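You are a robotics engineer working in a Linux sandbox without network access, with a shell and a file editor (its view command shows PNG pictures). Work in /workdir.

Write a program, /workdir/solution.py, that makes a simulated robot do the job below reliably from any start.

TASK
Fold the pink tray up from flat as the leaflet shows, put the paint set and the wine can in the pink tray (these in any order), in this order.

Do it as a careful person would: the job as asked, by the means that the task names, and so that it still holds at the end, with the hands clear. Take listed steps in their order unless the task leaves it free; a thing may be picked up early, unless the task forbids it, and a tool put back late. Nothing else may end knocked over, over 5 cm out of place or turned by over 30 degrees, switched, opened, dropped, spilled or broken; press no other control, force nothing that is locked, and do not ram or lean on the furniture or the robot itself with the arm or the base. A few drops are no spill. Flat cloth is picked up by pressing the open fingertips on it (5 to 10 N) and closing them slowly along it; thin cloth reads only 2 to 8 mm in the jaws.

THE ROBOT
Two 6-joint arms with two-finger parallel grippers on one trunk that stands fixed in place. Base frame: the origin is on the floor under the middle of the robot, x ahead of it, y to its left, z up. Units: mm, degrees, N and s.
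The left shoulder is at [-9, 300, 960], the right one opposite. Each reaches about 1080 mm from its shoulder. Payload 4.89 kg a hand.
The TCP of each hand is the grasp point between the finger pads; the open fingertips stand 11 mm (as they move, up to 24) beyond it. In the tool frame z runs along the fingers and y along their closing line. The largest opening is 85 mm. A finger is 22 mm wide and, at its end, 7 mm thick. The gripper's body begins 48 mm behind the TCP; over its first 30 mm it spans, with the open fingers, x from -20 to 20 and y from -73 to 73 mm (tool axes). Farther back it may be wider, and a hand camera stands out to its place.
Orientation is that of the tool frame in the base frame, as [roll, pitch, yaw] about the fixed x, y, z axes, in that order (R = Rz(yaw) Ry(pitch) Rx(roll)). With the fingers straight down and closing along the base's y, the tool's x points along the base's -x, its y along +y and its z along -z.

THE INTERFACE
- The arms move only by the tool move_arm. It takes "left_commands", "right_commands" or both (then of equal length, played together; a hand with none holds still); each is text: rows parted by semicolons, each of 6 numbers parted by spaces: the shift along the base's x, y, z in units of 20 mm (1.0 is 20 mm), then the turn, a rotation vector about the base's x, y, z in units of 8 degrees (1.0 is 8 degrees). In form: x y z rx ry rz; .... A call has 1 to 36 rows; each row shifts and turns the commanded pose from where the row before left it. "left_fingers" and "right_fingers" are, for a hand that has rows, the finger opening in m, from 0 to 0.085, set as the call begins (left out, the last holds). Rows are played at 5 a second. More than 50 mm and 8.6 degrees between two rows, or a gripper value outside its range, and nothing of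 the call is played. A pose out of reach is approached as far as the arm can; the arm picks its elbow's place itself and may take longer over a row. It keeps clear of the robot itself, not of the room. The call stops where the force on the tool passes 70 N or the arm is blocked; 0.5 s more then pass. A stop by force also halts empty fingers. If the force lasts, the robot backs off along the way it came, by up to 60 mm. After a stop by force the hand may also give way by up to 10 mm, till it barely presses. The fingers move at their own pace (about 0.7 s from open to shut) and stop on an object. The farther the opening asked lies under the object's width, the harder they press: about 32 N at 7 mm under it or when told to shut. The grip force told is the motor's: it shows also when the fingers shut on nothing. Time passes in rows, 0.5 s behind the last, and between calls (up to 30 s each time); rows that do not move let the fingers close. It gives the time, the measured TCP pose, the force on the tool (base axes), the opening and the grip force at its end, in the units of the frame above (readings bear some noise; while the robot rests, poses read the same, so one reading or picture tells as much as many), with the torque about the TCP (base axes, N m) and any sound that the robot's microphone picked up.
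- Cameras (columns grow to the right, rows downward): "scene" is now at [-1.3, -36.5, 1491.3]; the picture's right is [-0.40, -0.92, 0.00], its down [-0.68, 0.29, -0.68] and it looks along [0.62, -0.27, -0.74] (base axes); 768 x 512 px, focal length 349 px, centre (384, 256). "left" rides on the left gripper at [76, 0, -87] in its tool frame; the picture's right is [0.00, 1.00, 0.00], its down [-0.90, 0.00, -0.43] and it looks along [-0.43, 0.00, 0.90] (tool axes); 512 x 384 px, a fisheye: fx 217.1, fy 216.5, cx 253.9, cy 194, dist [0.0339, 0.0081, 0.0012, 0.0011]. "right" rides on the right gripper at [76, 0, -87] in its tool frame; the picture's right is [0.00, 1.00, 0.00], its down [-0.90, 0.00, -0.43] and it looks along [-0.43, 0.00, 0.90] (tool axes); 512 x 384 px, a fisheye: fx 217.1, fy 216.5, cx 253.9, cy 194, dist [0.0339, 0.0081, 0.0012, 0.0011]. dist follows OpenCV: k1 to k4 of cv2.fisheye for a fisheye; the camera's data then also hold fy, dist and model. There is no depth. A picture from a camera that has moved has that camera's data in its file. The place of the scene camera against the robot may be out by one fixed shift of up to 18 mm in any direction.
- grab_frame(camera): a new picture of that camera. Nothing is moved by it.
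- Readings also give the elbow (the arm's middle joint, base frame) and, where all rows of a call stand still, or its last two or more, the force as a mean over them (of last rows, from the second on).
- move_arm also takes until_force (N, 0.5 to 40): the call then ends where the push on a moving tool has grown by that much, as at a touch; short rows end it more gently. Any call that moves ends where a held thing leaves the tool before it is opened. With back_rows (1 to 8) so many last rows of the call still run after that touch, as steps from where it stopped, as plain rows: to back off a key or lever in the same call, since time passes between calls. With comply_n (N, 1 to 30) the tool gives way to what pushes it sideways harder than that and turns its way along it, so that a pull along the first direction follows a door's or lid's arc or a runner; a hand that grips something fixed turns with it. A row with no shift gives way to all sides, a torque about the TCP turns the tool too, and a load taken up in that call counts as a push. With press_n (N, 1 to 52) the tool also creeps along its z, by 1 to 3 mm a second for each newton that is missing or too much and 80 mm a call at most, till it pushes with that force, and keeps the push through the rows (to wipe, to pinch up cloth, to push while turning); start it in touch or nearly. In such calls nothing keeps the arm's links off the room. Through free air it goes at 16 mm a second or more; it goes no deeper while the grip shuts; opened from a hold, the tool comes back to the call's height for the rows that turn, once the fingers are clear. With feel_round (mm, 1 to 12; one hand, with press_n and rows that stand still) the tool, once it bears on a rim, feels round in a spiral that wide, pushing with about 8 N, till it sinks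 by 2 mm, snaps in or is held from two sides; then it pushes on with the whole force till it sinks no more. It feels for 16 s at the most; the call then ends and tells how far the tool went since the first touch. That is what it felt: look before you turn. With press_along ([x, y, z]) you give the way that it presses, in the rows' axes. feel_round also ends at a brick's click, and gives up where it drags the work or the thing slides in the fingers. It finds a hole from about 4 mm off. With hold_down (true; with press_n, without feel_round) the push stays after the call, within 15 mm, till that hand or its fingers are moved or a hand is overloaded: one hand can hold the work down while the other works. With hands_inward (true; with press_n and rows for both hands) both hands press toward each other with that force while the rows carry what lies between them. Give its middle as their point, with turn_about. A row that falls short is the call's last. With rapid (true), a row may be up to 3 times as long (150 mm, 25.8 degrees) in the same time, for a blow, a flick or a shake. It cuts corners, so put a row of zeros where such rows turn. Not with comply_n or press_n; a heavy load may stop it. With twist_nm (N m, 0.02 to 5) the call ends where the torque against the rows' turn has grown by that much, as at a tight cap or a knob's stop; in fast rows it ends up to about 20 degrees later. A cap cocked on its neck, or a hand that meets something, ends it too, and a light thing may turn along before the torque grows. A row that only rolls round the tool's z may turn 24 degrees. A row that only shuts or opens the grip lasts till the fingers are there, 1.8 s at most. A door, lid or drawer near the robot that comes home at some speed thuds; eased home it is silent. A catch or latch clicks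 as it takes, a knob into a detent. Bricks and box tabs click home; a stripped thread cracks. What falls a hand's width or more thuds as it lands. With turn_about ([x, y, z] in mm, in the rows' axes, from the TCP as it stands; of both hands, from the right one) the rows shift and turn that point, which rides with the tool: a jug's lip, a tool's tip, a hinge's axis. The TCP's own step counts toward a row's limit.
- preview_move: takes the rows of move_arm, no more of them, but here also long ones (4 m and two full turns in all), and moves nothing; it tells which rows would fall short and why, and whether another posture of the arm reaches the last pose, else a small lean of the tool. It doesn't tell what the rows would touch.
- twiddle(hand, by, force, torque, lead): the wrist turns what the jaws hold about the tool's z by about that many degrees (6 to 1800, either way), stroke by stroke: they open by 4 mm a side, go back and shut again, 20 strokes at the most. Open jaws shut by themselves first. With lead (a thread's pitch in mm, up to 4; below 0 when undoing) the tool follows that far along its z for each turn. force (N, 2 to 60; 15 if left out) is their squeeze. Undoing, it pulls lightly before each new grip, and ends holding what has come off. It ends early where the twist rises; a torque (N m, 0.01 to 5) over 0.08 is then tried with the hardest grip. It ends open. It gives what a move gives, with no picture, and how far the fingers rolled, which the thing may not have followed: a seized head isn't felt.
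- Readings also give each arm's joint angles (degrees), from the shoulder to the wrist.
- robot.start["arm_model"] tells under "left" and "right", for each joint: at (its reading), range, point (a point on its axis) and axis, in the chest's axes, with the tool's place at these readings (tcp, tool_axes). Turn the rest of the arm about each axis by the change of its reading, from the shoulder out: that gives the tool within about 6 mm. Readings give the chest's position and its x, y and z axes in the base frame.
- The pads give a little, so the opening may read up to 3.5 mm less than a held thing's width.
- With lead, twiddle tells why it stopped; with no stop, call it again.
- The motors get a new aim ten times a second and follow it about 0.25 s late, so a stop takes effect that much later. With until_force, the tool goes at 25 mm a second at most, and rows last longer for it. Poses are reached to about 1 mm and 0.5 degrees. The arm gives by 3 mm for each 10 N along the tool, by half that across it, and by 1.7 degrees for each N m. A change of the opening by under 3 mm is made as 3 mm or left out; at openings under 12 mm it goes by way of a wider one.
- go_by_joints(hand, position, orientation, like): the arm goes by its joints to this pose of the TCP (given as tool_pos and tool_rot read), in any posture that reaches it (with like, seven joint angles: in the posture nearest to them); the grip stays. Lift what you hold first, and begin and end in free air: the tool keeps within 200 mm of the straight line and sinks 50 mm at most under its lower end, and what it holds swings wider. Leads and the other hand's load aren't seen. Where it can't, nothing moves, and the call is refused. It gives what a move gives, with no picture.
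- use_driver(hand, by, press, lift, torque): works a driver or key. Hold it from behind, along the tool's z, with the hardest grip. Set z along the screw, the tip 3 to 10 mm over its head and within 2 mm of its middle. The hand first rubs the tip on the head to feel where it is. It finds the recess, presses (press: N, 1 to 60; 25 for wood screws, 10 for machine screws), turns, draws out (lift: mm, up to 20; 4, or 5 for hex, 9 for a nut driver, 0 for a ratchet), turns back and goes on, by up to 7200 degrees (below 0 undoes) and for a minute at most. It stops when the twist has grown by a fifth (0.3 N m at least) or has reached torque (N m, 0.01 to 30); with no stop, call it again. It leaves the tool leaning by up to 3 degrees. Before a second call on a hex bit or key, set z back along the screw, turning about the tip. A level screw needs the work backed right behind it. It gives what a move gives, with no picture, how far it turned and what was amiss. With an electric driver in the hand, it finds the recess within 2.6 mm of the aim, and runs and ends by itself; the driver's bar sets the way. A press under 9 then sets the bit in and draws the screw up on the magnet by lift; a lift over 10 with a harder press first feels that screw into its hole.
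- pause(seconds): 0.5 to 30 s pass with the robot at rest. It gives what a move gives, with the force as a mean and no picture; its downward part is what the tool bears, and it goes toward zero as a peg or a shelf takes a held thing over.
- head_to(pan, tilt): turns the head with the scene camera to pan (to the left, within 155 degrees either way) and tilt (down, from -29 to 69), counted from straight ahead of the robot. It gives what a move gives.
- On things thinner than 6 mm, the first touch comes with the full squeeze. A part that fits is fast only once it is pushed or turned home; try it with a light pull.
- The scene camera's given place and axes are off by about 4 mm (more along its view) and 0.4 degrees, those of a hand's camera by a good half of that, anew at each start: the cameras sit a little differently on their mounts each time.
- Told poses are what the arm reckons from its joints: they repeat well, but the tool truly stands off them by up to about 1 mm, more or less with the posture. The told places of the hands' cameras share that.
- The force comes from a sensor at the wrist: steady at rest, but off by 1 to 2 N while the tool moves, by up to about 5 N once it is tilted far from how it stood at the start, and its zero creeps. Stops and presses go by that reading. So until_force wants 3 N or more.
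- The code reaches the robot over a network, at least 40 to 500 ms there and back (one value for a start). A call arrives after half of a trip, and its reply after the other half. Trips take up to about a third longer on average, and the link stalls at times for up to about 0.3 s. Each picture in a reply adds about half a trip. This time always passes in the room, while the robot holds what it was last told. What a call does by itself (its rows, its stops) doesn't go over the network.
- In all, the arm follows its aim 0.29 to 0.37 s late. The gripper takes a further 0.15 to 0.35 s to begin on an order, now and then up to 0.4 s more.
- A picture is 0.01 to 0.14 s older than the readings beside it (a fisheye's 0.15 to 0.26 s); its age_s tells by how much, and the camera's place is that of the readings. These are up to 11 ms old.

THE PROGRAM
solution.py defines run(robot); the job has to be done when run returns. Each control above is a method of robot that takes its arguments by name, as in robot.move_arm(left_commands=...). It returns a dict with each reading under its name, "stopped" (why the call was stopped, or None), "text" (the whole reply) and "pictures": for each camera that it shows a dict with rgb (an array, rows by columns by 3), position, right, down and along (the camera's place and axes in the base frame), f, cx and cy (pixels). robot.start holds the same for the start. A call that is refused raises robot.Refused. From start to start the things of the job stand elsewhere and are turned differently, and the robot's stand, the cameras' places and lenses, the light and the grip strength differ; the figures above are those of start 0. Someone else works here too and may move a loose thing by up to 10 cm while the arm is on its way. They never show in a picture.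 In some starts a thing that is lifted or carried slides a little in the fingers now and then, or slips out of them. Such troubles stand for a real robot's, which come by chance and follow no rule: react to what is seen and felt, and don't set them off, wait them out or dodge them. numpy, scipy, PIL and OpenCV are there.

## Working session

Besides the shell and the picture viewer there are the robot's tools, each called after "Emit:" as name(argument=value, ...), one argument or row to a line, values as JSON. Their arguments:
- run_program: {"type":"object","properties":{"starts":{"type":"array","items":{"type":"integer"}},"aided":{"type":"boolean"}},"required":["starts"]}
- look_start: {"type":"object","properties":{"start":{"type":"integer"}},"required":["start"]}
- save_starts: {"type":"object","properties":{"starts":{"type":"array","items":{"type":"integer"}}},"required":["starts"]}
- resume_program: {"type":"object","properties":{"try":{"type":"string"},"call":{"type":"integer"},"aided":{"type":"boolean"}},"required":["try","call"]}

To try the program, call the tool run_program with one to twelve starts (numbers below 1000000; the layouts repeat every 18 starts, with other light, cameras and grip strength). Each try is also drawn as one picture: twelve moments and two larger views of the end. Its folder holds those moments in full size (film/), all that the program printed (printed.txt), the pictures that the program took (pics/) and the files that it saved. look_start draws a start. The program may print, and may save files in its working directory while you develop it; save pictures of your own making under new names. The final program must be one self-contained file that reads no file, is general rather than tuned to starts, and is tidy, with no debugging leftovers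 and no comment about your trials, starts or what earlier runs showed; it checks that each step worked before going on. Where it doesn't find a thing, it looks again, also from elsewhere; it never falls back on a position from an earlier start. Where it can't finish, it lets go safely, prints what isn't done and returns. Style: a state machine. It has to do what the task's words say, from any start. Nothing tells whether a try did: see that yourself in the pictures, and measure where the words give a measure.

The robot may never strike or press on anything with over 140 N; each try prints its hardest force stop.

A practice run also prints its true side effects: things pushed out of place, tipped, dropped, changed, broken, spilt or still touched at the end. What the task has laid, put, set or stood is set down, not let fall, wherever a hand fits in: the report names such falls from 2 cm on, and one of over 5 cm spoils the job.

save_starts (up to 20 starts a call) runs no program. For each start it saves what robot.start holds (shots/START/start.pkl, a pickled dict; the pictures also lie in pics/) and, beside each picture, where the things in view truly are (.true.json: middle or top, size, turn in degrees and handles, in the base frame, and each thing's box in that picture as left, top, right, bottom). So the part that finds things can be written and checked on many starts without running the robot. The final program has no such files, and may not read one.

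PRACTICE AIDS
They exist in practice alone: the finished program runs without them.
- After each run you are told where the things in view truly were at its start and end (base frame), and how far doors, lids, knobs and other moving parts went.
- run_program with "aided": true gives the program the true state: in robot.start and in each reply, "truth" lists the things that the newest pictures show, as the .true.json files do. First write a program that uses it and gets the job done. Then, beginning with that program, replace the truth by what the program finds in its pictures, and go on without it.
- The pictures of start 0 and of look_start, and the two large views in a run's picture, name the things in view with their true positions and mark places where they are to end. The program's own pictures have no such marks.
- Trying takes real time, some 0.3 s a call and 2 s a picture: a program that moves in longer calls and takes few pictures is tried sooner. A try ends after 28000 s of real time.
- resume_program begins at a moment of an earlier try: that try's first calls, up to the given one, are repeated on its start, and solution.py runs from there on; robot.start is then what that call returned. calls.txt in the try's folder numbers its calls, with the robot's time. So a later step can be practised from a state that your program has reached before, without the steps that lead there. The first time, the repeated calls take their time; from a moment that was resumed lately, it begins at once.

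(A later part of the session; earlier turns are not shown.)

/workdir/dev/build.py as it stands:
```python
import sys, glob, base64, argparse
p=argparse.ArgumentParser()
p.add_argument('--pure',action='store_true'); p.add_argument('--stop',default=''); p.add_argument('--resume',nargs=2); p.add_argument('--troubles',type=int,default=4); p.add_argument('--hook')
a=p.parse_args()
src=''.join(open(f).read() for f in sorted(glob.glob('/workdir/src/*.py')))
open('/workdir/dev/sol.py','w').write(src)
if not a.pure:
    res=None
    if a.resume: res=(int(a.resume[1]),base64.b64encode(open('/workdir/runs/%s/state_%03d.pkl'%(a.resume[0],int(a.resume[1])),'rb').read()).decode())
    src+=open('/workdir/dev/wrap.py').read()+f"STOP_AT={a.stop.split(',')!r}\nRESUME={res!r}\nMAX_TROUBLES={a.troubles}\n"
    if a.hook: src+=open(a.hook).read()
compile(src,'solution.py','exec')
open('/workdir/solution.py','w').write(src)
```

View /tmp/m1.png

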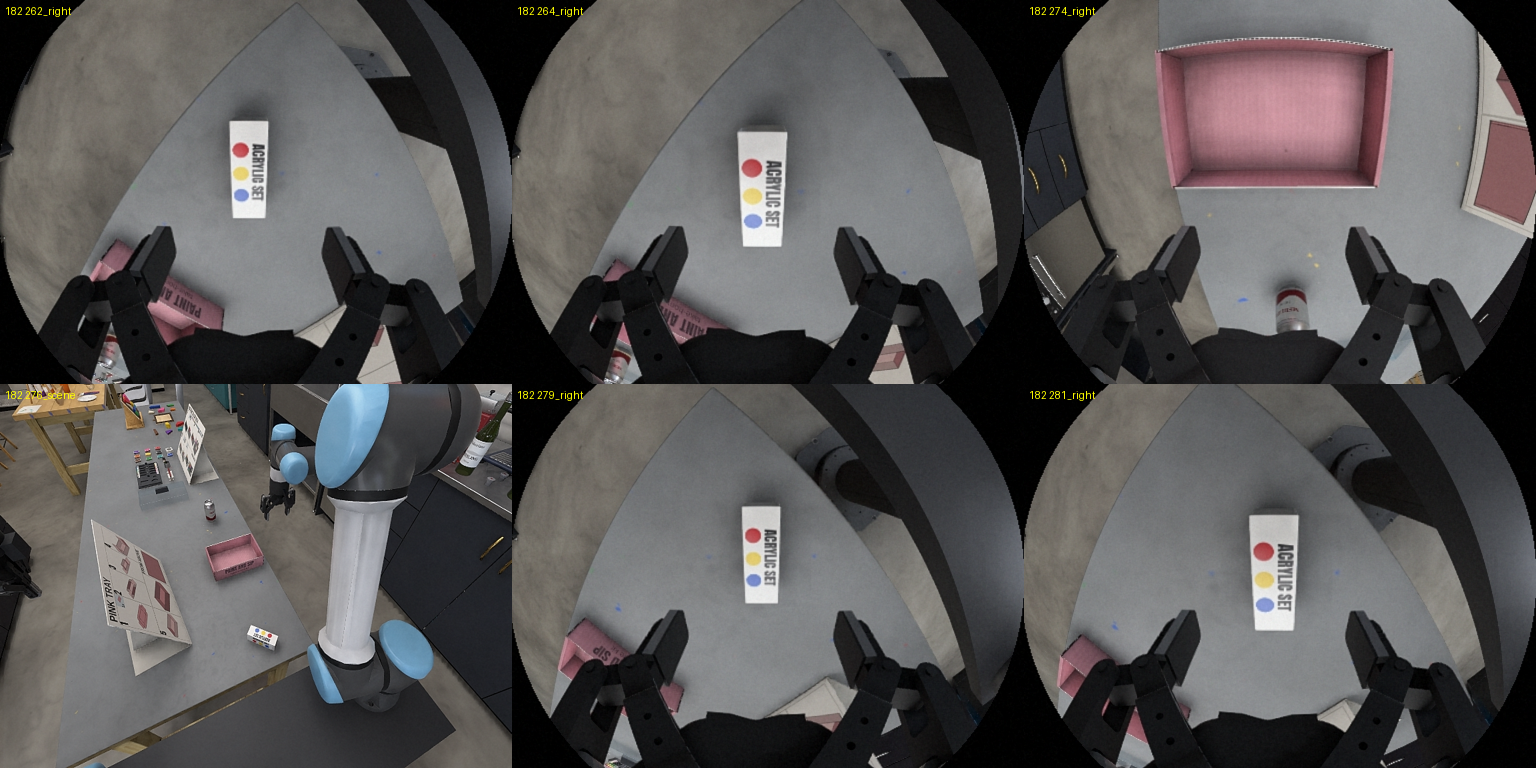

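```bash
cd /workdir; python dev/build.py --pure; md5sum solution.py; python -m pyflakes solution.py 2>/dev/null; grep -nE "open\(|truth|pickle|trial|start [0-9]|debug" solution.py; sed -n 1,40p solution.py
```

```text
55842db31ead13513af419446d094de9  solution.py
"""Fold the pink tray from its flat blank, then put the paint set and the wine can in it.

The blank is slid to the table's edge, where a finger can get under its flaps. The left hand
holds the base down while the right hand folds: both long walls, the four ears, and then each
end wall over its ears until the tabs click. Units are mm, degrees, N and s, in the base frame.
"""
import collections
import enum
import itertools
import math
import re

import cv2
import numpy as np
from scipy.optimize import least_squares
from scipy.spatial.transform import Rotation

X, Y, Z = np.eye(3)
SIDES = (-1, 1)


class Trouble(Exception):
    """A step did not go as it should."""


# ---------------------------------------------------------------------------------- geometry

def sin(degrees):
    return math.sin(math.radians(degrees))


def cos(degrees):
    return math.cos(math.radians(degrees))


def norm(vector):
    return float(np.linalg.norm(vector))


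def unit(vector):
```

Emit:
run_program(
  starts=[192,193,194,195,196,197,198,199,200,201,202,203],
)

```text
start 192: the program ran to its end; ended at 581 s after 258 calls; force stops 0; side effects: none; picture: runs/055_start192/film.png
truly, at the start (base frame, mm): pink tray middle [738.0, -155.0, 741.0], turned 7.0 degrees; paint set middle [402.0, -222.0, 758.0], turned 20.0 degrees; pink tray inside top [737.0, -151.0, 742.0], turned 7.0 degrees; wine can middle [1041.0, -147.0, 787.0], turned 113.0 degrees; leaflet middle [632.0, 161.0, 873.0], turned -7.0 degrees; pink tray left back ear middle [587.0, -78.0, 741.0], turned to -0.0 degrees (shut 90.0, open 0.0); pink tray back wall middle [726.0, -58.0, 741.0], turned to -0.0 degrees (shut 90.0, open 0.0); pink tray left front ear middle [611.0, -267.0, 741.0], turned to -0.0 degrees (shut 90.0, open 0.0); pink tray left wall top middle [574.0, -176.0, 741.0], turned to -0.0 degrees (shut 90.0, open 0.0); pink tray left outer wall middle [602.0, -172.0, 741.0], turned to 0.0 degrees (shut 90.0, open 0.0); pink tray left inner wall middle [546.0, -179.0, 741.0], turned to -0.0 degrees (shut 90.0, open 0.0); pink tray front wall middle [750.0, -251.0, 741.0], turned to -0.0 degrees (shut 90.0, open 0.0); pink tray right back ear middle [865.0, -42.0, 741.0], turned to -0.0 degrees (shut 90.0, open 0.0)
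truly, at the end (base frame, mm): pink tray middle [721.0, -162.0, 741.0], turned -90.0 degrees; paint set middle [723.0, -194.0, 760.0], turned 0.0 degrees; pink tray inside top [725.0, -162.0, 742.0], turned -90.0 degrees; wine can middle [722.0, -118.0, 789.0], turned 122.0 degrees; pink tray right wall top middle [721.0, -271.0, 793.0], turned to 88.9 degrees (shut 90.0, open 0.0); pink tray right outer wall middle [721.0, -273.0, 767.0], turned to 89.5 degrees (shut 90.0, open 0.0); pink tray right inner wall middle [721.0, -268.0, 767.0], turned to 90.3 degrees (shut 90.0, open 0.0); pink tray right back ear middle [761.0, -271.0, 766.0], turned to 89.6 degrees (shut 90.0, open 0.0); pink tray right front ear middle [682.0, -271.0, 765.0], turned to 89.6 degrees (shut 90.0, open 0.0); pink tray back wall middle [793.0, -163.0, 767.0], turned to 89.3 degrees (shut 90.0, open 0.0); pink tray front wall middle [651.0, -162.0, 767.0], turned to 90.2 degrees (shut 90.0, open 0.0); pink tray left wall top middle [722.0, -54.0, 793.0], turned to 88.8 degrees (shut 90.0, open 0.0); pink tray left inner wall middle [722.0, -56.0, 767.0], turned to 90.4 degrees (shut 90.0, open 0.0); pink tray left outer wall middle [722.0, -51.0, 767.0], turned to 89.5 degrees (shut 90.0, open 0.0); pink tray left back ear middle [762.0, -54.0, 766.0], turned to 89.6 degrees (shut 90.0, open 0.0); pink tray left front ear middle [683.0, -54.0, 765.0], turned to 89.6 degrees (shut 90.0, open 0.0)
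truly, parts that move: pink tray left back ear turns from 90 (shut) to 0 (open) degrees: -0 at the start, -27.7 to 150.8 on the way, 89.6 at the end; pink tray back wall turns from 90 (shut) to 0 (open) degrees: -0 at the start, -0 to 150 on the way, 89.3 at the end; pink tray left front ear turns from 90 (shut) to 0 (open) degrees: -0 at the start, -27.7 to 144.7 on the way, 89.6 at the end; pink tray left wall top turns from 90 (shut) to 0 (open) degrees: -0 at the start, -0 to 104 on the way, 88.8 at the end; pink tray left outer wall turns from 90 (shut) to 0 (open) degrees: 0 at the start, -0.8 to 90.5 on the way, 89.5 at the end; pink tray left inner wall turns from 90 (shut) to 0 (open) degrees: -0 at the start, -0 to 106.6 on the way, 90.4 at the end; pink tray front wall turns from 90 (shut) to 0 (open) degrees: -0 at the start, -0 to 150 on the way, 90.2 at the end; pink tray right back ear turns from 90 (shut) to 0 (open) degrees: -0 at the start, -27.7 to 145.7 on the way, 89.6 at the end
While trying to put the paint set in the tray: the fingers did not close on it.
The tray is folded and loaded.

start 193: the program ran to its end; ended at 570 s after 256 calls; force stops 0; side effects: none; picture: runs/055_start193/film.png
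truly, at the start (base frame, mm): pink tray middle [586.0, -61.0, 741.0], turned -146.0 degrees; paint set middle [316.0, -24.0, 758.0], turned -41.0 degrees; pink tray inside top [589.0, -64.0, 742.0], turned -146.0 degrees; wine can middle [1018.0, -12.0, 787.0], turned 153.0 degrees; pink tray left front ear middle [648.0, 97.0, 741.0], turned to -0.0 degrees (shut 90.0, open 0.0); pink tray front wall middle [531.0, 20.0, 741.0], turned to -0.0 degrees (shut 90.0, open 0.0); leaflet middle [790.0, 228.0, 873.0], turned -2.0 degrees; pink tray right back ear middle [525.0, -219.0, 741.0], turned to -0.0 degrees (shut 90.0, open 0.0); pink tray left outer wall middle [699.0, 17.0, 741.0], turned to 0.0 degrees (shut 90.0, open 0.0); pink tray left wall top middle [723.0, 33.0, 741.0], turned to -0.0 degrees (shut 90.0, open 0.0); pink tray left inner wall middle [746.0, 48.0, 741.0], turned to -0.0 degrees (shut 90.0, open 0.0); pink tray right inner wall middle [427.0, -170.0, 741.0], turned to -0.0 degrees (shut 90.0, open 0.0); pink tray right wall top middle [450.0, -154.0, 741.0], turned to -0.0 degrees (shut 90.0, open 0.0); pink tray right outer wall middle [473.0, -138.0, 741.0], turned to 0.0 degrees (shut 90.0, open 0.0); pink tray right front ear middle [417.0, -61.0, 741.0], turned to -0.0 degrees (shut 90.0, open 0.0); pink tray back wall middle [641.0, -141.0, 741.0], turned to -0.0 degrees (shut 90.0, open 0.0)
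truly, at the end (base frame, mm): pink tray middle [631.0, -110.0, 741.0], turned -90.0 degrees; paint set middle [633.0, -143.0, 760.0], turned 1.0 degrees; pink tray inside top [635.0, -110.0, 742.0], turned -90.0 degrees; wine can middle [636.0, -65.0, 789.0], turned 160.0 degrees; pink tray right wall top middle [632.0, -219.0, 793.0], turned to 88.6 degrees (shut 90.0, open 0.0); pink tray right outer wall middle [632.0, -221.0, 767.0], turned to 89.5 degrees (shut 90.0, open 0.0); pink tray right inner wall middle [632.0, -216.0, 767.0], turned to 90.6 degrees (shut 90.0, open 0.0); pink tray right front ear middle [593.0, -219.0, 765.0], turned to 89.6 degrees (shut 90.0, open 0.0); pink tray right back ear middle [671.0, -218.0, 766.0], turned to 89.6 degrees (shut 90.0, open 0.0); pink tray front wall middle [560.0, -111.0, 767.0], turned to 90.1 degrees (shut 90.0, open 0.0); pink tray back wall middle [702.0, -110.0, 767.0], turned to 89.3 degrees (shut 90.0, open 0.0); pink tray left wall top middle [630.0, -1.0, 793.0], turned to 88.8 degrees (shut 90.0, open 0.0); pink tray left inner wall middle [630.0, -4.0, 767.0], turned to 90.4 degrees (shut 90.0, open 0.0); pink tray left outer wall middle [630.0, 1.0, 767.0], turned to 89.5 degrees (shut 90.0, open 0.0); pink tray left front ear middle [591.0, -2.0, 765.0], turned to 89.6 degrees (shut 90.0, open 0.0); pink tray left back ear middle [670.0, -1.0, 766.0], turned to 89.6 degrees (shut 90.0, open 0.0)
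truly, parts that move: pink tray left front ear turns from 90 (shut) to 0 (open) degrees: -0 at the start, -27.7 to 143.2 on the way, 89.6 at the end; pink tray front wall turns from 90 (shut) to 0 (open) degrees: -0 at the start, -0.1 to 149.5 on the way, 90.1 at the end; pink tray right back ear turns from 90 (shut) to 0 (open) degrees: -0 at the start, -27.5 to 144.9 on the way, 89.6 at the end; pink tray left outer wall turns from 90 (shut) to 0 (open) degrees: 0 at the start, -2.6 to 90.4 on the way, 89.5 at the end; pink tray left wall top turns from 90 (shut) to 0 (open) degrees: -0 at the start, -0 to 103.7 on the way, 88.8 at the end; pink tray left inner wall turns from 90 (shut) to 0 (open) degrees: -0 at the start, -0 to 104.8 on the way, 90.4 at the end; pink tray right inner wall turns from 90 (shut) to 0 (open) degrees: -0 at the start, -0 to 106.8 on the way, 90.6 at the end; pink tray right wall top turns from 90 (shut) to 0 (open) degrees: -0 at the start, -0 to 104.1 on the way, 88.6 at the end
The tray is folded and loaded.

start 194: the program ran to its end; ended at 598 s after 254 calls; force stops 0; side effects: none; picture: runs/055_start194/film.png
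truly, at the start (base frame, mm): pink tray middle [664.0, -141.0, 741.0], turned -5.0 degrees; paint set middle [390.0, -216.0, 758.0], turned 73.0 degrees; pink tray inside top [664.0, -137.0, 742.0], turned -5.0 degrees; wine can middle [1076.0, -131.0, 787.0], turned -112.0 degrees; leaflet middle [722.0, 179.0, 873.0], turned -17.0 degrees; pink tray back wall middle [673.0, -44.0, 741.0], turned to -0.0 degrees (shut 90.0, open 0.0); pink tray left back ear middle [533.0, -33.0, 741.0], turned to -0.0 degrees (shut 90.0, open 0.0); pink tray front wall middle [655.0, -238.0, 741.0], turned to -0.0 degrees (shut 90.0, open 0.0); pink tray right back ear middle [812.0, -59.0, 741.0], turned to -0.0 degrees (shut 90.0, open 0.0); pink tray left front ear middle [516.0, -223.0, 741.0], turned to -0.0 degrees (shut 90.0, open 0.0); pink tray left outer wall middle [527.0, -129.0, 741.0], turned to 0.0 degrees (shut 90.0, open 0.0); pink tray right front ear middle [795.0, -249.0, 741.0], turned to -0.0 degrees (shut 90.0, open 0.0); pink tray left wall top middle [499.0, -126.0, 741.0], turned to -0.0 degrees (shut 90.0, open 0.0); pink tray left inner wall middle [471.0, -123.0, 741.0], turned to -0.0 degrees (shut 90.0, open 0.0); pink tray right outer wall middle [800.0, -154.0, 741.0], turned to 0.0 degrees (shut 90.0, open 0.0); pink tray right wall top middle [828.0, -156.0, 741.0], turned to -0.0 degrees (shut 90.0, open 0.0)
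truly, at the end (base frame, mm): pink tray middle [673.0, -160.0, 741.0], turned 90.0 degrees; paint set middle [673.0, -191.0, 760.0], turned 0.0 degrees; pink tray inside top [669.0, -160.0, 742.0], turned 90.0 degrees; wine can middle [673.0, -115.0, 789.0], turned -101.0 degrees; pink tray left wall top middle [673.0, -269.0, 793.0], turned to 88.7 degrees (shut 90.0, open 0.0); pink tray left outer wall middle [673.0, -271.0, 767.0], turned to 89.5 degrees (shut 90.0, open 0.0); pink tray left inner wall middle [673.0, -266.0, 767.0], turned to 90.5 degrees (shut 90.0, open 0.0); pink tray left back ear middle [634.0, -268.0, 766.0], turned to 89.6 degrees (shut 90.0, open 0.0); pink tray left front ear middle [713.0, -268.0, 766.0], turned to 89.6 degrees (shut 90.0, open 0.0); pink tray back wall middle [602.0, -160.0, 767.0], turned to 89.8 degrees (shut 90.0, open 0.0); pink tray front wall middle [744.0, -159.0, 767.0], turned to 89.3 degrees (shut 90.0, open 0.0); pink tray right wall top middle [672.0, -51.0, 793.0], turned to 88.6 degrees (shut 90.0, open 0.0); pink tray right inner wall middle [672.0, -54.0, 767.0], turned to 90.6 degrees (shut 90.0, open 0.0); pink tray right outer wall middle [672.0, -49.0, 767.0], turned to 89.5 degrees (shut 90.0, open 0.0); pink tray right back ear middle [633.0, -51.0, 766.0], turned to 89.6 degrees (shut 90.0, open 0.0); pink tray right front ear middle [712.0, -51.0, 766.0], turned to 89.6 degrees (shut 90.0, open 0.0)
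truly, parts that move: pink tray back wall turns from 90 (shut) to 0 (open) degrees: -0 at the start, -0.1 to 150.8 on the way, 89.8 at the end; pink tray left back ear turns from 90 (shut) to 0 (open) degrees: -0 at the start, -30.4 to 148.6 on the way, 89.6 at the end; pink tray front wall turns from 90 (shut) to 0 (open) degrees: -0 at the start, -0 to 151.1 on the way, 89.3 at the end; pink tray right back ear turns from 90 (shut) to 0 (open) degrees: -0 at the start, -30.4 to 143.6 on the way, 89.6 at the end; pink tray left front ear turns from 90 (shut) to 0 (open) degrees: -0 at the start, -32 to 145 on the way, 89.6 at the end; pink tray left outer wall turns from 90 (shut) to 0 (open) degrees: 0 at the start, -1.5 to 90.5 on the way, 89.5 at the end; pink tray right front ear turns from 90 (shut) to 0 (open) degrees: -0 at the start, -32 to 147.6 on the way, 89.6 at the end; pink tray left wall top turns from 90 (shut) to 0 (open) degrees: -0 at the start, -0 to 103.9 on the way, 88.7 at the end
The tray is folded and loaded.

start 195: the program ran to its end; ended at 526 s after 234 calls; force stops 0; side effects: none; picture: runs/055_start195/film.png
truly, at the start (base frame, mm): pink tray middle [685.0, 20.0, 741.0], turned -19.0 degrees; paint set middle [326.0, 104.0, 758.0], turned -114.0 degrees; pink tray inside top [686.0, 24.0, 742.0], turned -19.0 degrees; wine can middle [1004.0, -70.0, 787.0], turned -94.0 degrees; leaflet middle [568.0, 357.0, 873.0], turned -10.0 degrees; pink tray left back ear middle [583.0, 156.0, 741.0], turned to -0.0 degrees (shut 90.0, open 0.0); pink tray back wall middle [716.0, 112.0, 741.0], turned to -0.0 degrees (shut 90.0, open 0.0); pink tray left front ear middle [521.0, -25.0, 741.0], turned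 to -0.0 degrees (shut 90.0, open 0.0); pink tray front wall middle [653.0, -72.0, 741.0], turned to -0.0 degrees (shut 90.0, open 0.0); pink tray right back ear middle [848.0, 65.0, 741.0], turned to -0.0 degrees (shut 90.0, open 0.0); pink tray left outer wall middle [555.0, 64.0, 741.0], turned to 0.0 degrees (shut 90.0, open 0.0); pink tray left wall top middle [528.0, 74.0, 741.0], turned to -0.0 degrees (shut 90.0, open 0.0); pink tray left inner wall middle [502.0, 83.0, 741.0], turned to -0.0 degrees (shut 90.0, open 0.0); pink tray right front ear middle [786.0, -116.0, 741.0], turned to -0.0 degrees (shut 90.0, open 0.0)
truly, at the end (base frame, mm): pink tray middle [688.0, -12.0, 741.0], turned 90.0 degrees; paint set middle [689.0, -43.0, 760.0], turned -180.0 degrees; pink tray inside top [684.0, -12.0, 742.0], turned 90.0 degrees; wine can middle [688.0, 32.0, 789.0], turned -78.0 degrees; pink tray left wall top middle [688.0, -121.0, 793.0], turned to 88.6 degrees (shut 90.0, open 0.0); pink tray left outer wall middle [688.0, -123.0, 767.0], turned to 89.5 degrees (shut 90.0, open 0.0); pink tray left inner wall middle [688.0, -118.0, 767.0], turned to 90.6 degrees (shut 90.0, open 0.0); pink tray left front ear middle [728.0, -120.0, 766.0], turned to 89.6 degrees (shut 90.0, open 0.0); pink tray left back ear middle [649.0, -121.0, 766.0], turned to 89.6 degrees (shut 90.0, open 0.0); pink tray back wall middle [617.0, -12.0, 767.0], turned to 89.9 degrees (shut 90.0, open 0.0); pink tray front wall middle [759.0, -12.0, 767.0], turned to 89.3 degrees (shut 90.0, open 0.0); leaflet middle [568.0, 357.0, 873.0], turned -10.0 degrees; pink tray right wall top middle [687.0, 97.0, 793.0], turned to 88.6 degrees (shut 90.0, open 0.0); pink tray right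 inner wall middle [687.0, 94.0, 767.0], turned to 90.6 degrees (shut 90.0, open 0.0); pink tray right outer wall middle [687.0, 99.0, 767.0], turned to 89.5 degrees (shut 90.0, open 0.0); pink tray right front ear middle [727.0, 97.0, 766.0], turned to 89.6 degrees (shut 90.0, open 0.0)
truly, parts that move: pink tray left back ear turns from 90 (shut) to 0 (open) degrees: -0 at the start, -27.7 to 147.5 on the way, 89.6 at the end; pink tray back wall turns from 90 (shut) to 0 (open) degrees: -0 at the start, -0.1 to 150 on the way, 89.9 at the end; pink tray left front ear turns from 90 (shut) to 0 (open) degrees: -0 at the start, -28.1 to 144.6 on the way, 89.6 at the end; pink tray front wall turns from 90 (shut) to 0 (open) degrees: -0 at the start, -0 to 150.3 on the way, 89.3 at the end; pink tray right back ear turns from 90 (shut) to 0 (open) degrees: -0 at the start, -27.7 to 142.4 on the way, 89.6 at the end; pink tray left outer wall turns from 90 (shut) to 0 (open) degrees: 0 at the start, -1.8 to 90.5 on the way, 89.5 at the end; pink tray left wall top turns from 90 (shut) to 0 (open) degrees: -0 at the start, -0 to 104 on the way, 88.6 at the end; pink tray left inner wall turns from 90 (shut) to 0 (open) degrees: -0 at the start, -0 to 107 on the way, 90.6 at the end
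The tray is folded and loaded.

start 196: the program ran to its end; ended at 624 s after 270 calls; force stops 0; side effects: none; picture: runs/055_start196/film.png
truly, at the start (base frame, mm): pink tray middle [695.0, -141.0, 741.0], turned -157.0 degrees; paint set middle [405.0, -14.0, 758.0], turned 29.0 degrees; pink tray inside top [696.0, -145.0, 742.0], turned -157.0 degrees; wine can middle [1041.0, 35.0, 787.0], turned 67.0 degrees; leaflet middle [733.0, 178.0, 873.0], turned 1.0 degrees; pink tray right back ear middle [603.0, -283.0, 741.0], turned to -0.0 degrees (shut 90.0, open 0.0); pink tray right inner wall middle [517.0, -215.0, 741.0], turned to -0.0 degrees (shut 90.0, open 0.0); pink tray right wall top middle [542.0, -205.0, 741.0], turned to -0.0 degrees (shut 90.0, open 0.0); pink tray right outer wall middle [569.0, -194.0, 741.0], turned to 0.0 degrees (shut 90.0, open 0.0); pink tray back wall middle [732.0, -230.0, 741.0], turned to -0.0 degrees (shut 90.0, open 0.0); pink tray right front ear middle [529.0, -107.0, 741.0], turned to -0.0 degrees (shut 90.0, open 0.0); pink tray front wall middle [657.0, -51.0, 741.0], turned to -0.0 degrees (shut 90.0, open 0.0); pink tray left front ear middle [787.0, 1.0, 741.0], turned to -0.0 degrees (shut 90.0, open 0.0); pink tray left back ear middle [861.0, -175.0, 741.0], turned to -0.0 degrees (shut 90.0, open 0.0)
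truly, at the end (base frame, mm): pink tray middle [711.0, -161.0, 741.0], turned -90.0 degrees; paint set middle [712.0, -192.0, 760.0], turned 0.0 degrees; pink tray inside top [715.0, -161.0, 742.0], turned -90.0 degrees; wine can middle [710.0, -115.0, 789.0], turned 68.0 degrees; pink tray right wall top middle [711.0, -270.0, 793.0], turned to 88.7 degrees (shut 90.0, open 0.0); pink tray right outer wall middle [711.0, -272.0, 767.0], turned to 89.5 degrees (shut 90.0, open 0.0); pink tray right inner wall middle [711.0, -267.0, 767.0], turned to 90.5 degrees (shut 90.0, open 0.0); pink tray right back ear middle [751.0, -269.0, 766.0], turned to 89.6 degrees (shut 90.0, open 0.0); pink tray right front ear middle [672.0, -270.0, 765.0], turned to 89.6 degrees (shut 90.0, open 0.0); pink tray front wall middle [640.0, -161.0, 767.0], turned to 90.0 degrees (shut 90.0, open 0.0); pink tray back wall middle [782.0, -161.0, 767.0], turned to 89.3 degrees (shut 90.0, open 0.0); pink tray left wall top middle [710.0, -52.0, 793.0], turned to 88.8 degrees (shut 90.0, open 0.0); pink tray left inner wall middle [710.0, -55.0, 767.0], turned to 90.4 degrees (shut 90.0, open 0.0); pink tray left outer wall middle [710.0, -50.0, 767.0], turned to 89.5 degrees (shut 90.0, open 0.0); pink tray left back ear middle [750.0, -52.0, 766.0], turned to 89.6 degrees (shut 90.0, open 0.0); pink tray left front ear middle [671.0, -52.0, 765.0], turned to 89.6 degrees (shut 90.0, open 0.0)
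truly, parts that move: pink tray right back ear turns from 90 (shut) to 0 (open) degrees: -0 at the start, -32.3 to 143.3 on the way, 89.6 at the end; pink tray right inner wall turns from 90 (shut) to 0 (open) degrees: -0 at the start, -0 to 106.3 on the way, 90.5 at the end; pink tray right wall top turns from 90 (shut) to 0 (open) degrees: -0 at the start, -0 to 104.1 on the way, 88.7 at the end; pink tray right outer wall turns from 90 (shut) to 0 (open) degrees: 0 at the start, -2 to 90.5 on the way, 89.5 at the end; pink tray back wall turns from 90 (shut) to 0 (open) degrees: -0 at the start, -0 to 151.2 on the way, 89.3 at the end; pink tray right front ear turns from 90 (shut) to 0 (open) degrees: -0 at the start, -27.7 to 150.7 on the way, 89.6 at the end; pink tray front wall turns from 90 (shut) to 0 (open) degrees: -0 at the start, -0.1 to 149.9 on the way, 90 at the end; pink tray left front ear turns from 90 (shut) to 0 (open) degrees: -0 at the start, -27.7 to 143.1 on the way, 89.6 at the end
While trying to put the paint set in the tray: the fingers did not close on it.
The tray is folded and loaded.

start 197: the program ran to its end; ended at 530 s after 240 calls; force stops 0; side effects: none; picture: runs/055_start197/film.png
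truly, at the start (base frame, mm): pink tray middle [680.0, 31.0, 741.0], turned -42.0 degrees; paint set middle [393.0, -11.0, 758.0], turned -48.0 degrees; pink tray inside top [682.0, 34.0, 742.0], turned -42.0 degrees; wine can middle [994.0, -19.0, 787.0], turned 103.0 degrees; leaflet middle [730.0, 354.0, 873.0], turned -13.0 degrees; pink tray left inner wall middle [536.0, 160.0, 741.0], turned to -0.0 degrees (shut 90.0, open 0.0); pink tray left back ear middle [639.0, 195.0, 741.0], turned to -0.0 degrees (shut 90.0, open 0.0); pink tray left wall top middle [557.0, 141.0, 741.0], turned to -0.0 degrees (shut 90.0, open 0.0); pink tray left outer wall middle [578.0, 122.0, 741.0], turned to 0.0 degrees (shut 90.0, open 0.0); pink tray left front ear middle [512.0, 53.0, 741.0], turned to -0.0 degrees (shut 90.0, open 0.0); pink tray right front ear middle [721.0, -134.0, 741.0], turned to -0.0 degrees (shut 90.0, open 0.0); pink tray front wall middle [615.0, -42.0, 741.0], turned to -0.0 degrees (shut 90.0, open 0.0); pink tray back wall middle [744.0, 103.0, 741.0], turned to -0.0 degrees (shut 90.0, open 0.0); pink tray right outer wall middle [782.0, -60.0, 741.0], turned to 0.0 degrees (shut 90.0, open 0.0); pink tray right wall top middle [803.0, -79.0, 741.0], turned to -0.0 degrees (shut 90.0, open 0.0); pink tray right inner wall middle [824.0, -98.0, 741.0], turned to -0.0 degrees (shut 90.0, open 0.0)
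truly, at the end (base frame, mm): pink tray middle [697.0, -12.0, 741.0], turned 90.0 degrees; paint set middle [698.0, -44.0, 760.0], turned 0.0 degrees; pink tray inside top [693.0, -12.0, 742.0], turned 90.0 degrees; wine can middle [698.0, 34.0, 789.0], turned 115.0 degrees; pink tray left wall top middle [697.0, -121.0, 793.0], turned to 88.5 degrees (shut 90.0, open 0.0); pink tray left outer wall middle [697.0, -123.0, 767.0], turned to 89.5 degrees (shut 90.0, open 0.0); pink tray left inner wall middle [697.0, -118.0, 767.0], turned to 90.7 degrees (shut 90.0, open 0.0); pink tray left front ear middle [736.0, -120.0, 766.0], turned to 89.6 degrees (shut 90.0, open 0.0); pink tray left back ear middle [658.0, -120.0, 765.0], turned to 89.6 degrees (shut 90.0, open 0.0); pink tray front wall middle [768.0, -12.0, 767.0], turned to 89.3 degrees (shut 90.0, open 0.0); pink tray back wall middle [626.0, -12.0, 767.0], turned to 90.0 degrees (shut 90.0, open 0.0); pink tray right wall top middle [697.0, 97.0, 793.0], turned to 88.5 degrees (shut 90.0, open 0.0); pink tray right inner wall middle [697.0, 94.0, 767.0], turned to 90.7 degrees (shut 90.0, open 0.0); pink tray right outer wall middle [697.0, 99.0, 767.0], turned to 89.5 degrees (shut 90.0, open 0.0); pink tray right front ear middle [737.0, 97.0, 766.0], turned to 89.6 degrees (shut 90.0, open 0.0); pink tray right back ear middle [658.0, 97.0, 765.0], turned to 89.6 degrees (shut 90.0, open 0.0)
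truly, parts that move: pink tray left inner wall turns from 90 (shut) to 0 (open) degrees: -0 at the start, -0 to 107.1 on the way, 90.7 at the end; pink tray left back ear turns from 90 (shut) to 0 (open) degrees: -0 at the start, -28.3 to 152.4 on the way, 89.6 at the end; pink tray left wall top turns from 90 (shut) to 0 (open) degrees: -0 at the start, -0 to 104.1 on the way, 88.5 at the end; pink tray left outer wall turns from 90 (shut) to 0 (open) degrees: 0 at the start, -1.8 to 90.5 on the way, 89.5 at the end; pink tray left front ear turns from 90 (shut) to 0 (open) degrees: -0 at the start, -32.9 to 144.1 on the way, 89.6 at the end; pink tray right front ear turns from 90 (shut) to 0 (open) degrees: -0 at the start, -32.9 to 148.8 on the way, 89.6 at the end; pink tray front wall turns from 90 (shut) to 0 (open) degrees: -0 at the start, -0 to 151.3 on the way, 89.3 at the end; pink tray back wall turns from 90 (shut) to 0 (open) degrees: -0 at the start, -0 to 150.3 on the way, 90 at the end
The tray is folded and loaded.

start 198: the program ran to its end; ended at 544 s after 240 calls; force stops 0; side effects: none; picture: runs/055_start198/film.png
truly, at the start (base frame, mm): pink tray middle [683.0, -288.0, 741.0], turned 122.0 degrees; paint set middle [457.0, -98.0, 758.0], turned -148.0 degrees; pink tray inside top [679.0, -291.0, 742.0], turned 122.0 degrees; wine can middle [930.0, -568.0, 787.0], turned 149.0 degrees; pink tray right inner wall middle [579.0, -125.0, 741.0], turned to -0.0 degrees (shut 90.0, open 0.0); pink tray right wall top middle [594.0, -149.0, 741.0], turned to -0.0 degrees (shut 90.0, open 0.0); pink tray right front ear middle [688.0, -119.0, 741.0], turned to -0.0 degrees (shut 90.0, open 0.0); pink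 tray left back ear middle [677.0, -458.0, 741.0], turned to -0.0 degrees (shut 90.0, open 0.0); pink tray right outer wall middle [609.0, -173.0, 741.0], turned to 0.0 degrees (shut 90.0, open 0.0); pink tray back wall middle [601.0, -340.0, 741.0], turned to -0.0 degrees (shut 90.0, open 0.0); pink tray right back ear middle [527.0, -221.0, 741.0], turned to -0.0 degrees (shut 90.0, open 0.0); pink tray left wall top middle [771.0, -428.0, 741.0], turned to -0.0 degrees (shut 90.0, open 0.0); pink tray left outer wall middle [756.0, -404.0, 741.0], turned to 0.0 degrees (shut 90.0, open 0.0); pink tray left inner wall middle [786.0, -451.0, 741.0], turned to -0.0 degrees (shut 90.0, open 0.0); pink tray front wall middle [765.0, -236.0, 741.0], turned to -0.0 degrees (shut 90.0, open 0.0)
truly, at the end (base frame, mm): pink tray middle [608.0, -335.0, 741.0], turned 48.0 degrees; paint set middle [588.0, -360.0, 760.0], turned 138.0 degrees; pink tray inside top [606.0, -333.0, 742.0], turned 48.0 degrees; wine can middle [652.0, -300.0, 789.0], turned 146.0 degrees; pink tray left wall top middle [536.0, -417.0, 793.0], turned to 88.6 degrees (shut 90.0, open 0.0); pink tray left outer wall middle [535.0, -418.0, 767.0], turned to 89.5 degrees (shut 90.0, open 0.0); pink tray left inner wall middle [538.0, -414.0, 767.0], turned to 90.6 degrees (shut 90.0, open 0.0); pink tray left back ear middle [507.0, -390.0, 765.0], turned to 89.6 degrees (shut 90.0, open 0.0); pink tray left front ear middle [566.0, -443.0, 766.0], turned to 89.6 degrees (shut 90.0, open 0.0); pink tray back wall middle [555.0, -288.0, 767.0], turned to 90.0 degrees (shut 90.0, open 0.0); pink tray front wall middle [662.0, -383.0, 767.0], turned to 89.3 degrees (shut 90.0, open 0.0); pink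 tray right wall top middle [681.0, -254.0, 793.0], turned to 88.4 degrees (shut 90.0, open 0.0); pink tray right inner wall middle [679.0, -256.0, 767.0], turned to 90.8 degrees (shut 90.0, open 0.0); pink tray right back ear middle [651.0, -228.0, 765.0], turned to 89.6 degrees (shut 90.0, open 0.0); pink tray right outer wall middle [682.0, -252.0, 767.0], turned to 89.5 degrees (shut 90.0, open 0.0); pink tray right front ear middle [710.0, -280.0, 766.0], turned to 89.6 degrees (shut 90.0, open 0.0)
truly, parts that move: pink tray right inner wall turns from 90 (shut) to 0 (open) degrees: -0 at the start, -0 to 106.7 on the way, 90.8 at the end; pink tray right wall top turns from 90 (shut) to 0 (open) degrees: -0 at the start, -0 to 100.5 on the way, 88.4 at the end; pink tray right front ear turns from 90 (shut) to 0 (open) degrees: -0 at the start, -29.9 to 151 on the way, 89.6 at the end; pink tray left back ear turns from 90 (shut) to 0 (open) degrees: -0 at the start, -27.7 to 147.1 on the way, 89.6 at the end; pink tray right outer wall turns from 90 (shut) to 0 (open) degrees: 0 at the start, 0 to 90.1 on the way, 89.5 at the end; pink tray back wall turns from 90 (shut) to 0 (open) degrees: -0 at the start, -0 to 149.9 on the way, 90 at the end; pink tray right back ear turns from 90 (shut) to 0 (open) degrees: -0 at the start, -27.7 to 141.1 on the way, 89.6 at the end; pink tray left wall top turns from 90 (shut) to 0 (open) degrees: -0 at the start, -0 to 104.1 on the way, 88.6 at the end
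The tray is folded and loaded.

start 199: the program ran to its end; ended at 581 s after 237 calls; force stops 0; side effects: none; picture: runs/055_start199/film.png
truly, at the start (base frame, mm): pink tray middle [777.0, -122.0, 741.0], turned 144.0 degrees; paint set middle [634.0, 263.0, 758.0], turned -80.0 degrees; pink tray inside top [775.0, -126.0, 742.0], turned 144.0 degrees; wine can middle [1057.0, -382.0, 787.0], turned 116.0 degrees; pink tray back wall middle [719.0, -200.0, 741.0], turned to -0.0 degrees (shut 90.0, open 0.0); pink tray left back ear middle [833.0, -282.0, 741.0], turned to -0.0 degrees (shut 90.0, open 0.0); pink tray right inner wall middle [621.0, -8.0, 741.0], turned to -0.0 degrees (shut 90.0, open 0.0); pink tray right back ear middle [608.0, -116.0, 741.0], turned to -0.0 degrees (shut 90.0, open 0.0); pink tray left outer wall middle [887.0, -204.0, 741.0], turned to 0.0 degrees (shut 90.0, open 0.0); pink tray left wall top middle [910.0, -220.0, 741.0], turned to -0.0 degrees (shut 90.0, open 0.0); pink tray right wall top middle [644.0, -24.0, 741.0], turned to -0.0 degrees (shut 90.0, open 0.0); pink tray right front ear middle [721.0, 38.0, 741.0], turned to -0.0 degrees (shut 90.0, open 0.0); pink tray left inner wall middle [933.0, -237.0, 741.0], turned to -0.0 degrees (shut 90.0, open 0.0); pink tray right outer wall middle [667.0, -41.0, 741.0], turned to 0.0 degrees (shut 90.0, open 0.0); pink tray front wall middle [835.0, -44.0, 741.0], turned to -0.0 degrees (shut 90.0, open 0.0); pink tray left front ear middle [947.0, -128.0, 741.0], turned to -0.0 degrees (shut 90.0, open 0.0)
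truly, at the end (base frame, mm): pink tray middle [759.0, -137.0, 741.0], turned 45.0 degrees; paint set middle [737.0, -159.0, 760.0], turned -45.0 degrees; pink tray inside top [756.0, -135.0, 742.0], turned 45.0 degrees; wine can middle [791.0, -106.0, 789.0], turned 137.0 degrees; pink tray left wall top middle [682.0, -214.0, 793.0], turned to 88.4 degrees (shut 90.0, open 0.0); pink tray left outer wall middle [680.0, -216.0, 767.0], turned to 89.5 degrees (shut 90.0, open 0.0); pink tray back wall middle [709.0, -87.0, 767.0], turned to 90.1 degrees (shut 90.0, open 0.0); pink tray front wall middle [809.0, -188.0, 767.0], turned to 89.3 degrees (shut 90.0, open 0.0); pink tray right wall top middle [836.0, -61.0, 793.0], turned to 88.7 degrees (shut 90.0, open 0.0); pink tray right inner wall middle [834.0, -63.0, 767.0], turned to 90.5 degrees (shut 90.0, open 0.0); pink tray right outer wall middle [838.0, -59.0, 767.0], turned to 89.5 degrees (shut 90.0, open 0.0); pink tray right front ear middle [864.0, -89.0, 766.0], turned to 89.6 degrees (shut 90.0, open 0.0); pink tray right back ear middle [808.0, -33.0, 765.0], turned to 89.6 degrees (shut 90.0, open 0.0)
truly, parts that move: pink tray back wall turns from 90 (shut) to 0 (open) degrees: -0 at the start, -0 to 151.5 on the way, 90.1 at the end; pink tray left back ear turns from 90 (shut) to 0 (open) degrees: -0 at the start, -33.7 to 152.7 on the way, 89.6 at the end; pink tray right inner wall turns from 90 (shut) to 0 (open) degrees: -0 at the start, -0 to 106 on the way, 90.5 at the end; pink tray right back ear turns from 90 (shut) to 0 (open) degrees: -0 at the start, -33.7 to 142.3 on the way, 89.6 at the end; pink tray left outer wall turns from 90 (shut) to 0 (open) degrees: 0 at the start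, -2 to 90.5 on the way, 89.5 at the end; pink tray left wall top turns from 90 (shut) to 0 (open) degrees: -0 at the start, -0 to 104.1 on the way, 88.4 at the end; pink tray right wall top turns from 90 (shut) to 0 (open) degrees: -0 at the start, -0 to 100.8 on the way, 88.7 at the end; pink tray right front ear turns from 90 (shut) to 0 (open) degrees: -0 at the start, -36.7 to 153.2 on the way, 89.6 at the end
The tray is folded and loaded.

start 200: the program ran to its end; ended at 669 s after 248 calls; force stops 0; side effects: none; picture: runs/055_start200/film.png
truly, at the start (base frame, mm): pink tray middle [657.0, -210.0, 741.0], turned -31.0 degrees; paint set middle [380.0, -258.0, 758.0], turned 45.0 degrees; pink tray inside top [659.0, -207.0, 742.0], turned -31.0 degrees; wine can middle [980.0, -186.0, 787.0], turned -60.0 degrees; leaflet middle [590.0, 170.0, 873.0], turned 8.0 degrees; pink tray left back ear middle [587.0, -56.0, 741.0], turned to 0.0 degrees (shut 90.0, open 0.0); pink tray left inner wall middle [492.0, -110.0, 741.0], turned to 0.0 degrees (shut 90.0, open 0.0); pink tray right front ear middle [727.0, -365.0, 741.0], turned to 0.0 degrees (shut 90.0, open 0.0); pink tray left wall top middle [516.0, -124.0, 741.0], turned to 0.0 degrees (shut 90.0, open 0.0); pink tray front wall middle [607.0, -293.0, 741.0], turned to 0.0 degrees (shut 90.0, open 0.0); pink tray left outer wall middle [540.0, -139.0, 741.0], turned to 0.0 degrees (shut 90.0, open 0.0); pink tray back wall middle [708.0, -127.0, 741.0], turned to 0.0 degrees (shut 90.0, open 0.0); pink tray left front ear middle [488.0, -219.0, 741.0], turned to 0.0 degrees (shut 90.0, open 0.0); pink tray right outer wall middle [774.0, -281.0, 741.0], turned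 to 0.0 degrees (shut 90.0, open 0.0); pink tray right wall top middle [798.0, -296.0, 741.0], turned to 0.0 degrees (shut 90.0, open 0.0); pink tray right inner wall middle [822.0, -310.0, 741.0], turned to 0.0 degrees (shut 90.0, open 0.0)
truly, at the end (base frame, mm): pink tray middle [674.0, -211.0, 741.0], turned 89.0 degrees; paint set middle [676.0, -244.0, 760.0], turned -1.0 degrees; pink tray inside top [670.0, -211.0, 742.0], turned 89.0 degrees; wine can middle [669.0, -167.0, 789.0], turned -52.0 degrees; pink tray left wall top middle [673.0, -320.0, 793.0], turned to 88.4 degrees (shut 90.0, open 0.0); pink tray left outer wall middle [673.0, -322.0, 767.0], turned to 89.5 degrees (shut 90.0, open 0.0); pink tray left inner wall middle [673.0, -317.0, 767.0], turned to 90.8 degrees (shut 90.0, open 0.0); pink tray left front ear middle [712.0, -320.0, 766.0], turned to 89.6 degrees (shut 90.0, open 0.0); pink tray left back ear middle [633.0, -319.0, 766.0], turned to 89.6 degrees (shut 90.0, open 0.0); pink tray front wall middle [745.0, -212.0, 767.0], turned to 89.3 degrees (shut 90.0, open 0.0); pink tray back wall middle [603.0, -210.0, 767.0], turned to 89.5 degrees (shut 90.0, open 0.0); leaflet middle [590.0, 170.0, 873.0], turned 8.0 degrees; pink tray right wall top middle [675.0, -102.0, 793.0], turned to 88.7 degrees (shut 90.0, open 0.0); pink tray right inner wall middle [675.0, -105.0, 767.0], turned to 90.5 degrees (shut 90.0, open 0.0); pink tray right outer wall middle [675.0, -100.0, 767.0], turned to 89.5 degrees (shut 90.0, open 0.0); pink tray right front ear middle [715.0, -103.0, 766.0], turned to 89.6 degrees (shut 90.0, open 0.0)
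truly, parts that move: pink tray left back ear turns from 90 (shut) to 0 (open) degrees: 0 at the start, -27.7 to 151.2 on the way, 89.6 at the end; pink tray left inner wall turns from 90 (shut) to 0 (open) degrees: 0 at the start, 0 to 104.9 on the way, 90.8 at the end; pink tray right front ear turns from 90 (shut) to 0 (open) degrees: 0 at the start, -27.7 to 149.3 on the way, 89.6 at the end; pink tray left wall top turns from 90 (shut) to 0 (open) degrees: 0 at the start, 0 to 104.2 on the way, 88.4 at the end; pink tray front wall turns from 90 (shut) to 0 (open) degrees: 0 at the start, 0 to 149.8 on the way, 89.3 at the end; pink tray left outer wall turns from 90 (shut) to 0 (open) degrees: 0 at the start, -1.7 to 90.5 on the way, 89.5 at the end; pink tray back wall turns from 90 (shut) to 0 (open) degrees: 0 at the start, 0 to 149.8 on the way, 89.5 at the end; pink tray left front ear turns from 90 (shut) to 0 (open) degrees: 0 at the start, -27.7 to 144.3 on the way, 89.6 at the end
The tray is folded and loaded.

start 201: the program ran to its end; ended at 562 s after 249 calls; force stops 0; side effects: none; picture: runs/055_start201/film.png
truly, at the start (base frame, mm): pink tray middle [691.0, 52.0, 741.0], turned -170.0 degrees; paint set middle [321.0, 7.0, 758.0], turned -48.0 degrees; pink tray inside top [691.0, 48.0, 742.0], turned -170.0 degrees; wine can middle [1030.0, 123.0, 787.0], turned 111.0 degrees; leaflet middle [662.0, 384.0, 873.0], turned -10.0 degrees; pink tray front wall middle [674.0, 148.0, 741.0], turned to -0.0 degrees (shut 90.0, open 0.0); pink tray right front ear middle [537.0, 123.0, 741.0], turned to -0.0 degrees (shut 90.0, open 0.0); pink tray right back ear middle [569.0, -66.0, 741.0], turned to -0.0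 degrees (shut 90.0, open 0.0); pink tray right outer wall middle [556.0, 29.0, 741.0], turned to 0.0 degrees (shut 90.0, open 0.0); pink tray left front ear middle [813.0, 170.0, 741.0], turned to -0.0 degrees (shut 90.0, open 0.0); pink tray right wall top middle [528.0, 24.0, 741.0], turned to -0.0 degrees (shut 90.0, open 0.0); pink tray right inner wall middle [500.0, 20.0, 741.0], turned to -0.0 degrees (shut 90.0, open 0.0); pink tray back wall middle [707.0, -44.0, 741.0], turned to -0.0 degrees (shut 90.0, open 0.0); pink tray left outer wall middle [826.0, 75.0, 741.0], turned to 0.0 degrees (shut 90.0, open 0.0); pink tray left wall top middle [854.0, 80.0, 741.0], turned to -0.0 degrees (shut 90.0, open 0.0); pink tray left inner wall middle [881.0, 85.0, 741.0], turned to -0.0 degrees (shut 90.0, open 0.0)
truly, at the end (base frame, mm): pink tray middle [703.0, -10.0, 741.0], turned 91.0 degrees; paint set middle [703.0, -41.0, 760.0], turned -179.0 degrees; pink tray inside top [699.0, -10.0, 742.0], turned 91.0 degrees; wine can middle [697.0, 35.0, 789.0], turned 116.0 degrees; pink tray left wall top middle [704.0, -119.0, 793.0], turned to 88.5 degrees (shut 90.0, open 0.0); pink tray left outer wall middle [704.0, -121.0, 767.0], turned to 89.5 degrees (shut 90.0, open 0.0); pink tray left inner wall middle [704.0, -116.0, 767.0], turned to 90.7 degrees (shut 90.0, open 0.0); pink tray back wall middle [632.0, -11.0, 767.0], turned to 90.0 degrees (shut 90.0, open 0.0); pink tray front wall middle [774.0, -9.0, 767.0], turned to 89.3 degrees (shut 90.0, open 0.0); leaflet middle [662.0, 384.0, 873.0], turned -10.0 degrees; pink tray right wall top middle [701.0, 99.0, 793.0], turned to 88.4 degrees (shut 90.0, open 0.0); pink tray right inner wall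 middle [701.0, 96.0, 767.0], turned to 90.8 degrees (shut 90.0, open 0.0); pink tray right outer wall middle [701.0, 101.0, 767.0], turned to 89.5 degrees (shut 90.0, open 0.0); pink tray right back ear middle [662.0, 98.0, 765.0], turned to 89.6 degrees (shut 90.0, open 0.0); pink tray right front ear middle [741.0, 99.0, 766.0], turned to 89.6 degrees (shut 90.0, open 0.0)
truly, parts that move: pink tray front wall turns from 90 (shut) to 0 (open) degrees: -0 at the start, -0.1 to 150.2 on the way, 89.3 at the end; pink tray right front ear turns from 90 (shut) to 0 (open) degrees: -0 at the start, -27.7 to 150.5 on the way, 89.6 at the end; pink tray right back ear turns from 90 (shut) to 0 (open) degrees: -0 at the start, -27.7 to 145.7 on the way, 89.6 at the end; pink tray right outer wall turns from 90 (shut) to 0 (open) degrees: 0 at the start, -0.7 to 90.6 on the way, 89.5 at the end; pink tray left front ear turns from 90 (shut) to 0 (open) degrees: -0 at the start, -27.7 to 145.7 on the way, 89.6 at the end; pink tray right wall top turns from 90 (shut) to 0 (open) degrees: -0 at the start, -0 to 100.6 on the way, 88.4 at the end; pink tray right inner wall turns from 90 (shut) to 0 (open) degrees: -0 at the start, -0 to 106.8 on the way, 90.8 at the end; pink tray back wall turns from 90 (shut) to 0 (open) degrees: -0 at the start, -0 to 149.7 on the way, 90 at the end
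The tray is folded and loaded.

start 202: the program ran to its end; ended at 605 s after 246 calls; force stops 0; side effects: none; picture: runs/055_start202/film.png
truly, at the start (base frame, mm): pink tray middle [696.0, -11.0, 741.0], turned 163.0 degrees; paint set middle [368.0, -4.0, 758.0], turned 134.0 degrees; pink tray inside top [694.0, -15.0, 742.0], turned 163.0 degrees; wine can middle [999.0, 54.0, 787.0], turned 112.0 degrees; leaflet middle [674.0, 272.0, 873.0], turned -2.0 degrees; pink tray right front ear middle [589.0, 121.0, 741.0], turned to -0.0 degrees (shut 90.0, open 0.0); pink tray back wall middle [668.0, -104.0, 741.0], turned to -0.0 degrees (shut 90.0, open 0.0); pink tray right inner wall middle [511.0, 45.0, 741.0], turned to -0.0 degrees (shut 90.0, open 0.0); pink tray right wall top middle [537.0, 37.0, 741.0], turned to -0.0 degrees (shut 90.0, open 0.0); pink tray right outer wall middle [564.0, 29.0, 741.0], turned to 0.0 degrees (shut 90.0, open 0.0); pink tray right back ear middle [534.0, -62.0, 741.0], turned to -0.0 degrees (shut 90.0, open 0.0); pink tray left back ear middle [802.0, -142.0, 741.0], turned to -0.0 degrees (shut 90.0, open 0.0); pink tray front wall middle [723.0, 82.0, 741.0], turned to -0.0 degrees (shut 90.0, open 0.0); pink tray left outer wall middle [827.0, -50.0, 741.0], turned to 0.0 degrees (shut 90.0, open 0.0); pink tray left wall top middle [854.0, -58.0, 741.0], turned to -0.0 degrees (shut 90.0, open 0.0)
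truly, at the end (base frame, mm): pink tray middle [668.0, -61.0, 741.0], turned -89.0 degrees; paint set middle [671.0, -92.0, 760.0], turned -180.0 degrees; pink tray inside top [672.0, -61.0, 742.0], turned -89.0 degrees; wine can middle [672.0, -16.0, 789.0], turned 119.0 degrees; pink tray right wall top middle [669.0, -170.0, 793.0], turned to 88.6 degrees (shut 90.0, open 0.0); pink tray right outer wall middle [669.0, -172.0, 767.0], turned to 89.5 degrees (shut 90.0, open 0.0); pink tray right inner wall middle [669.0, -167.0, 767.0], turned to 90.6 degrees (shut 90.0, open 0.0); pink tray right front ear middle [630.0, -170.0, 765.0], turned to 89.6 degrees (shut 90.0, open 0.0); pink tray right back ear middle [709.0, -169.0, 766.0], turned to 89.6 degrees (shut 90.0, open 0.0); pink tray front wall middle [597.0, -62.0, 767.0], turned to 90.0 degrees (shut 90.0, open 0.0); pink tray back wall middle [739.0, -60.0, 767.0], turned to 89.3 degrees (shut 90.0, open 0.0); leaflet middle [674.0, 272.0, 873.0], turned -2.0 degrees; pink tray left wall top middle [667.0, 48.0, 793.0], turned to 88.7 degrees (shut 90.0, open 0.0); pink tray left inner wall middle [667.0, 45.0, 767.0], turned to 90.5 degrees (shut 90.0, open 0.0); pink tray left outer wall middle [667.0, 50.0, 767.0], turned to 89.5 degrees (shut 90.0, open 0.0); pink tray left front ear middle [627.0, 47.0, 765.0], turned to 89.6 degrees (shut 90.0, open 0.0)
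truly, parts that move: pink tray right front ear turns from 90 (shut) to 0 (open) degrees: -0 at the start, -35.6 to 148 on the way, 89.6 at the end; pink tray back wall turns from 90 (shut) to 0 (open) degrees: -0 at the start, -0 to 151.4 on the way, 89.3 at the end; pink tray right inner wall turns from 90 (shut) to 0 (open) degrees: -0 at the start, -0 to 107.4 on the way, 90.6 at the end; pink tray right wall top turns from 90 (shut) to 0 (open) degrees: -0 at the start, -0 to 104.1 on the way, 88.6 at the end; pink tray right outer wall turns from 90 (shut) to 0 (open) degrees: 0 at the start, -2 to 90.5 on the way, 89.5 at the end; pink tray right back ear turns from 90 (shut) to 0 (open) degrees: -0 at the start, -33.5 to 146.9 on the way, 89.6 at the end; pink tray left back ear turns from 90 (shut) to 0 (open) degrees: -0 at the start, -33.5 to 145.4 on the way, 89.6 at the end; pink tray front wall turns from 90 (shut) to 0 (open) degrees: -0 at the start, -0.1 to 151.9 on the way, 90 at the end
The tray is folded and loaded.

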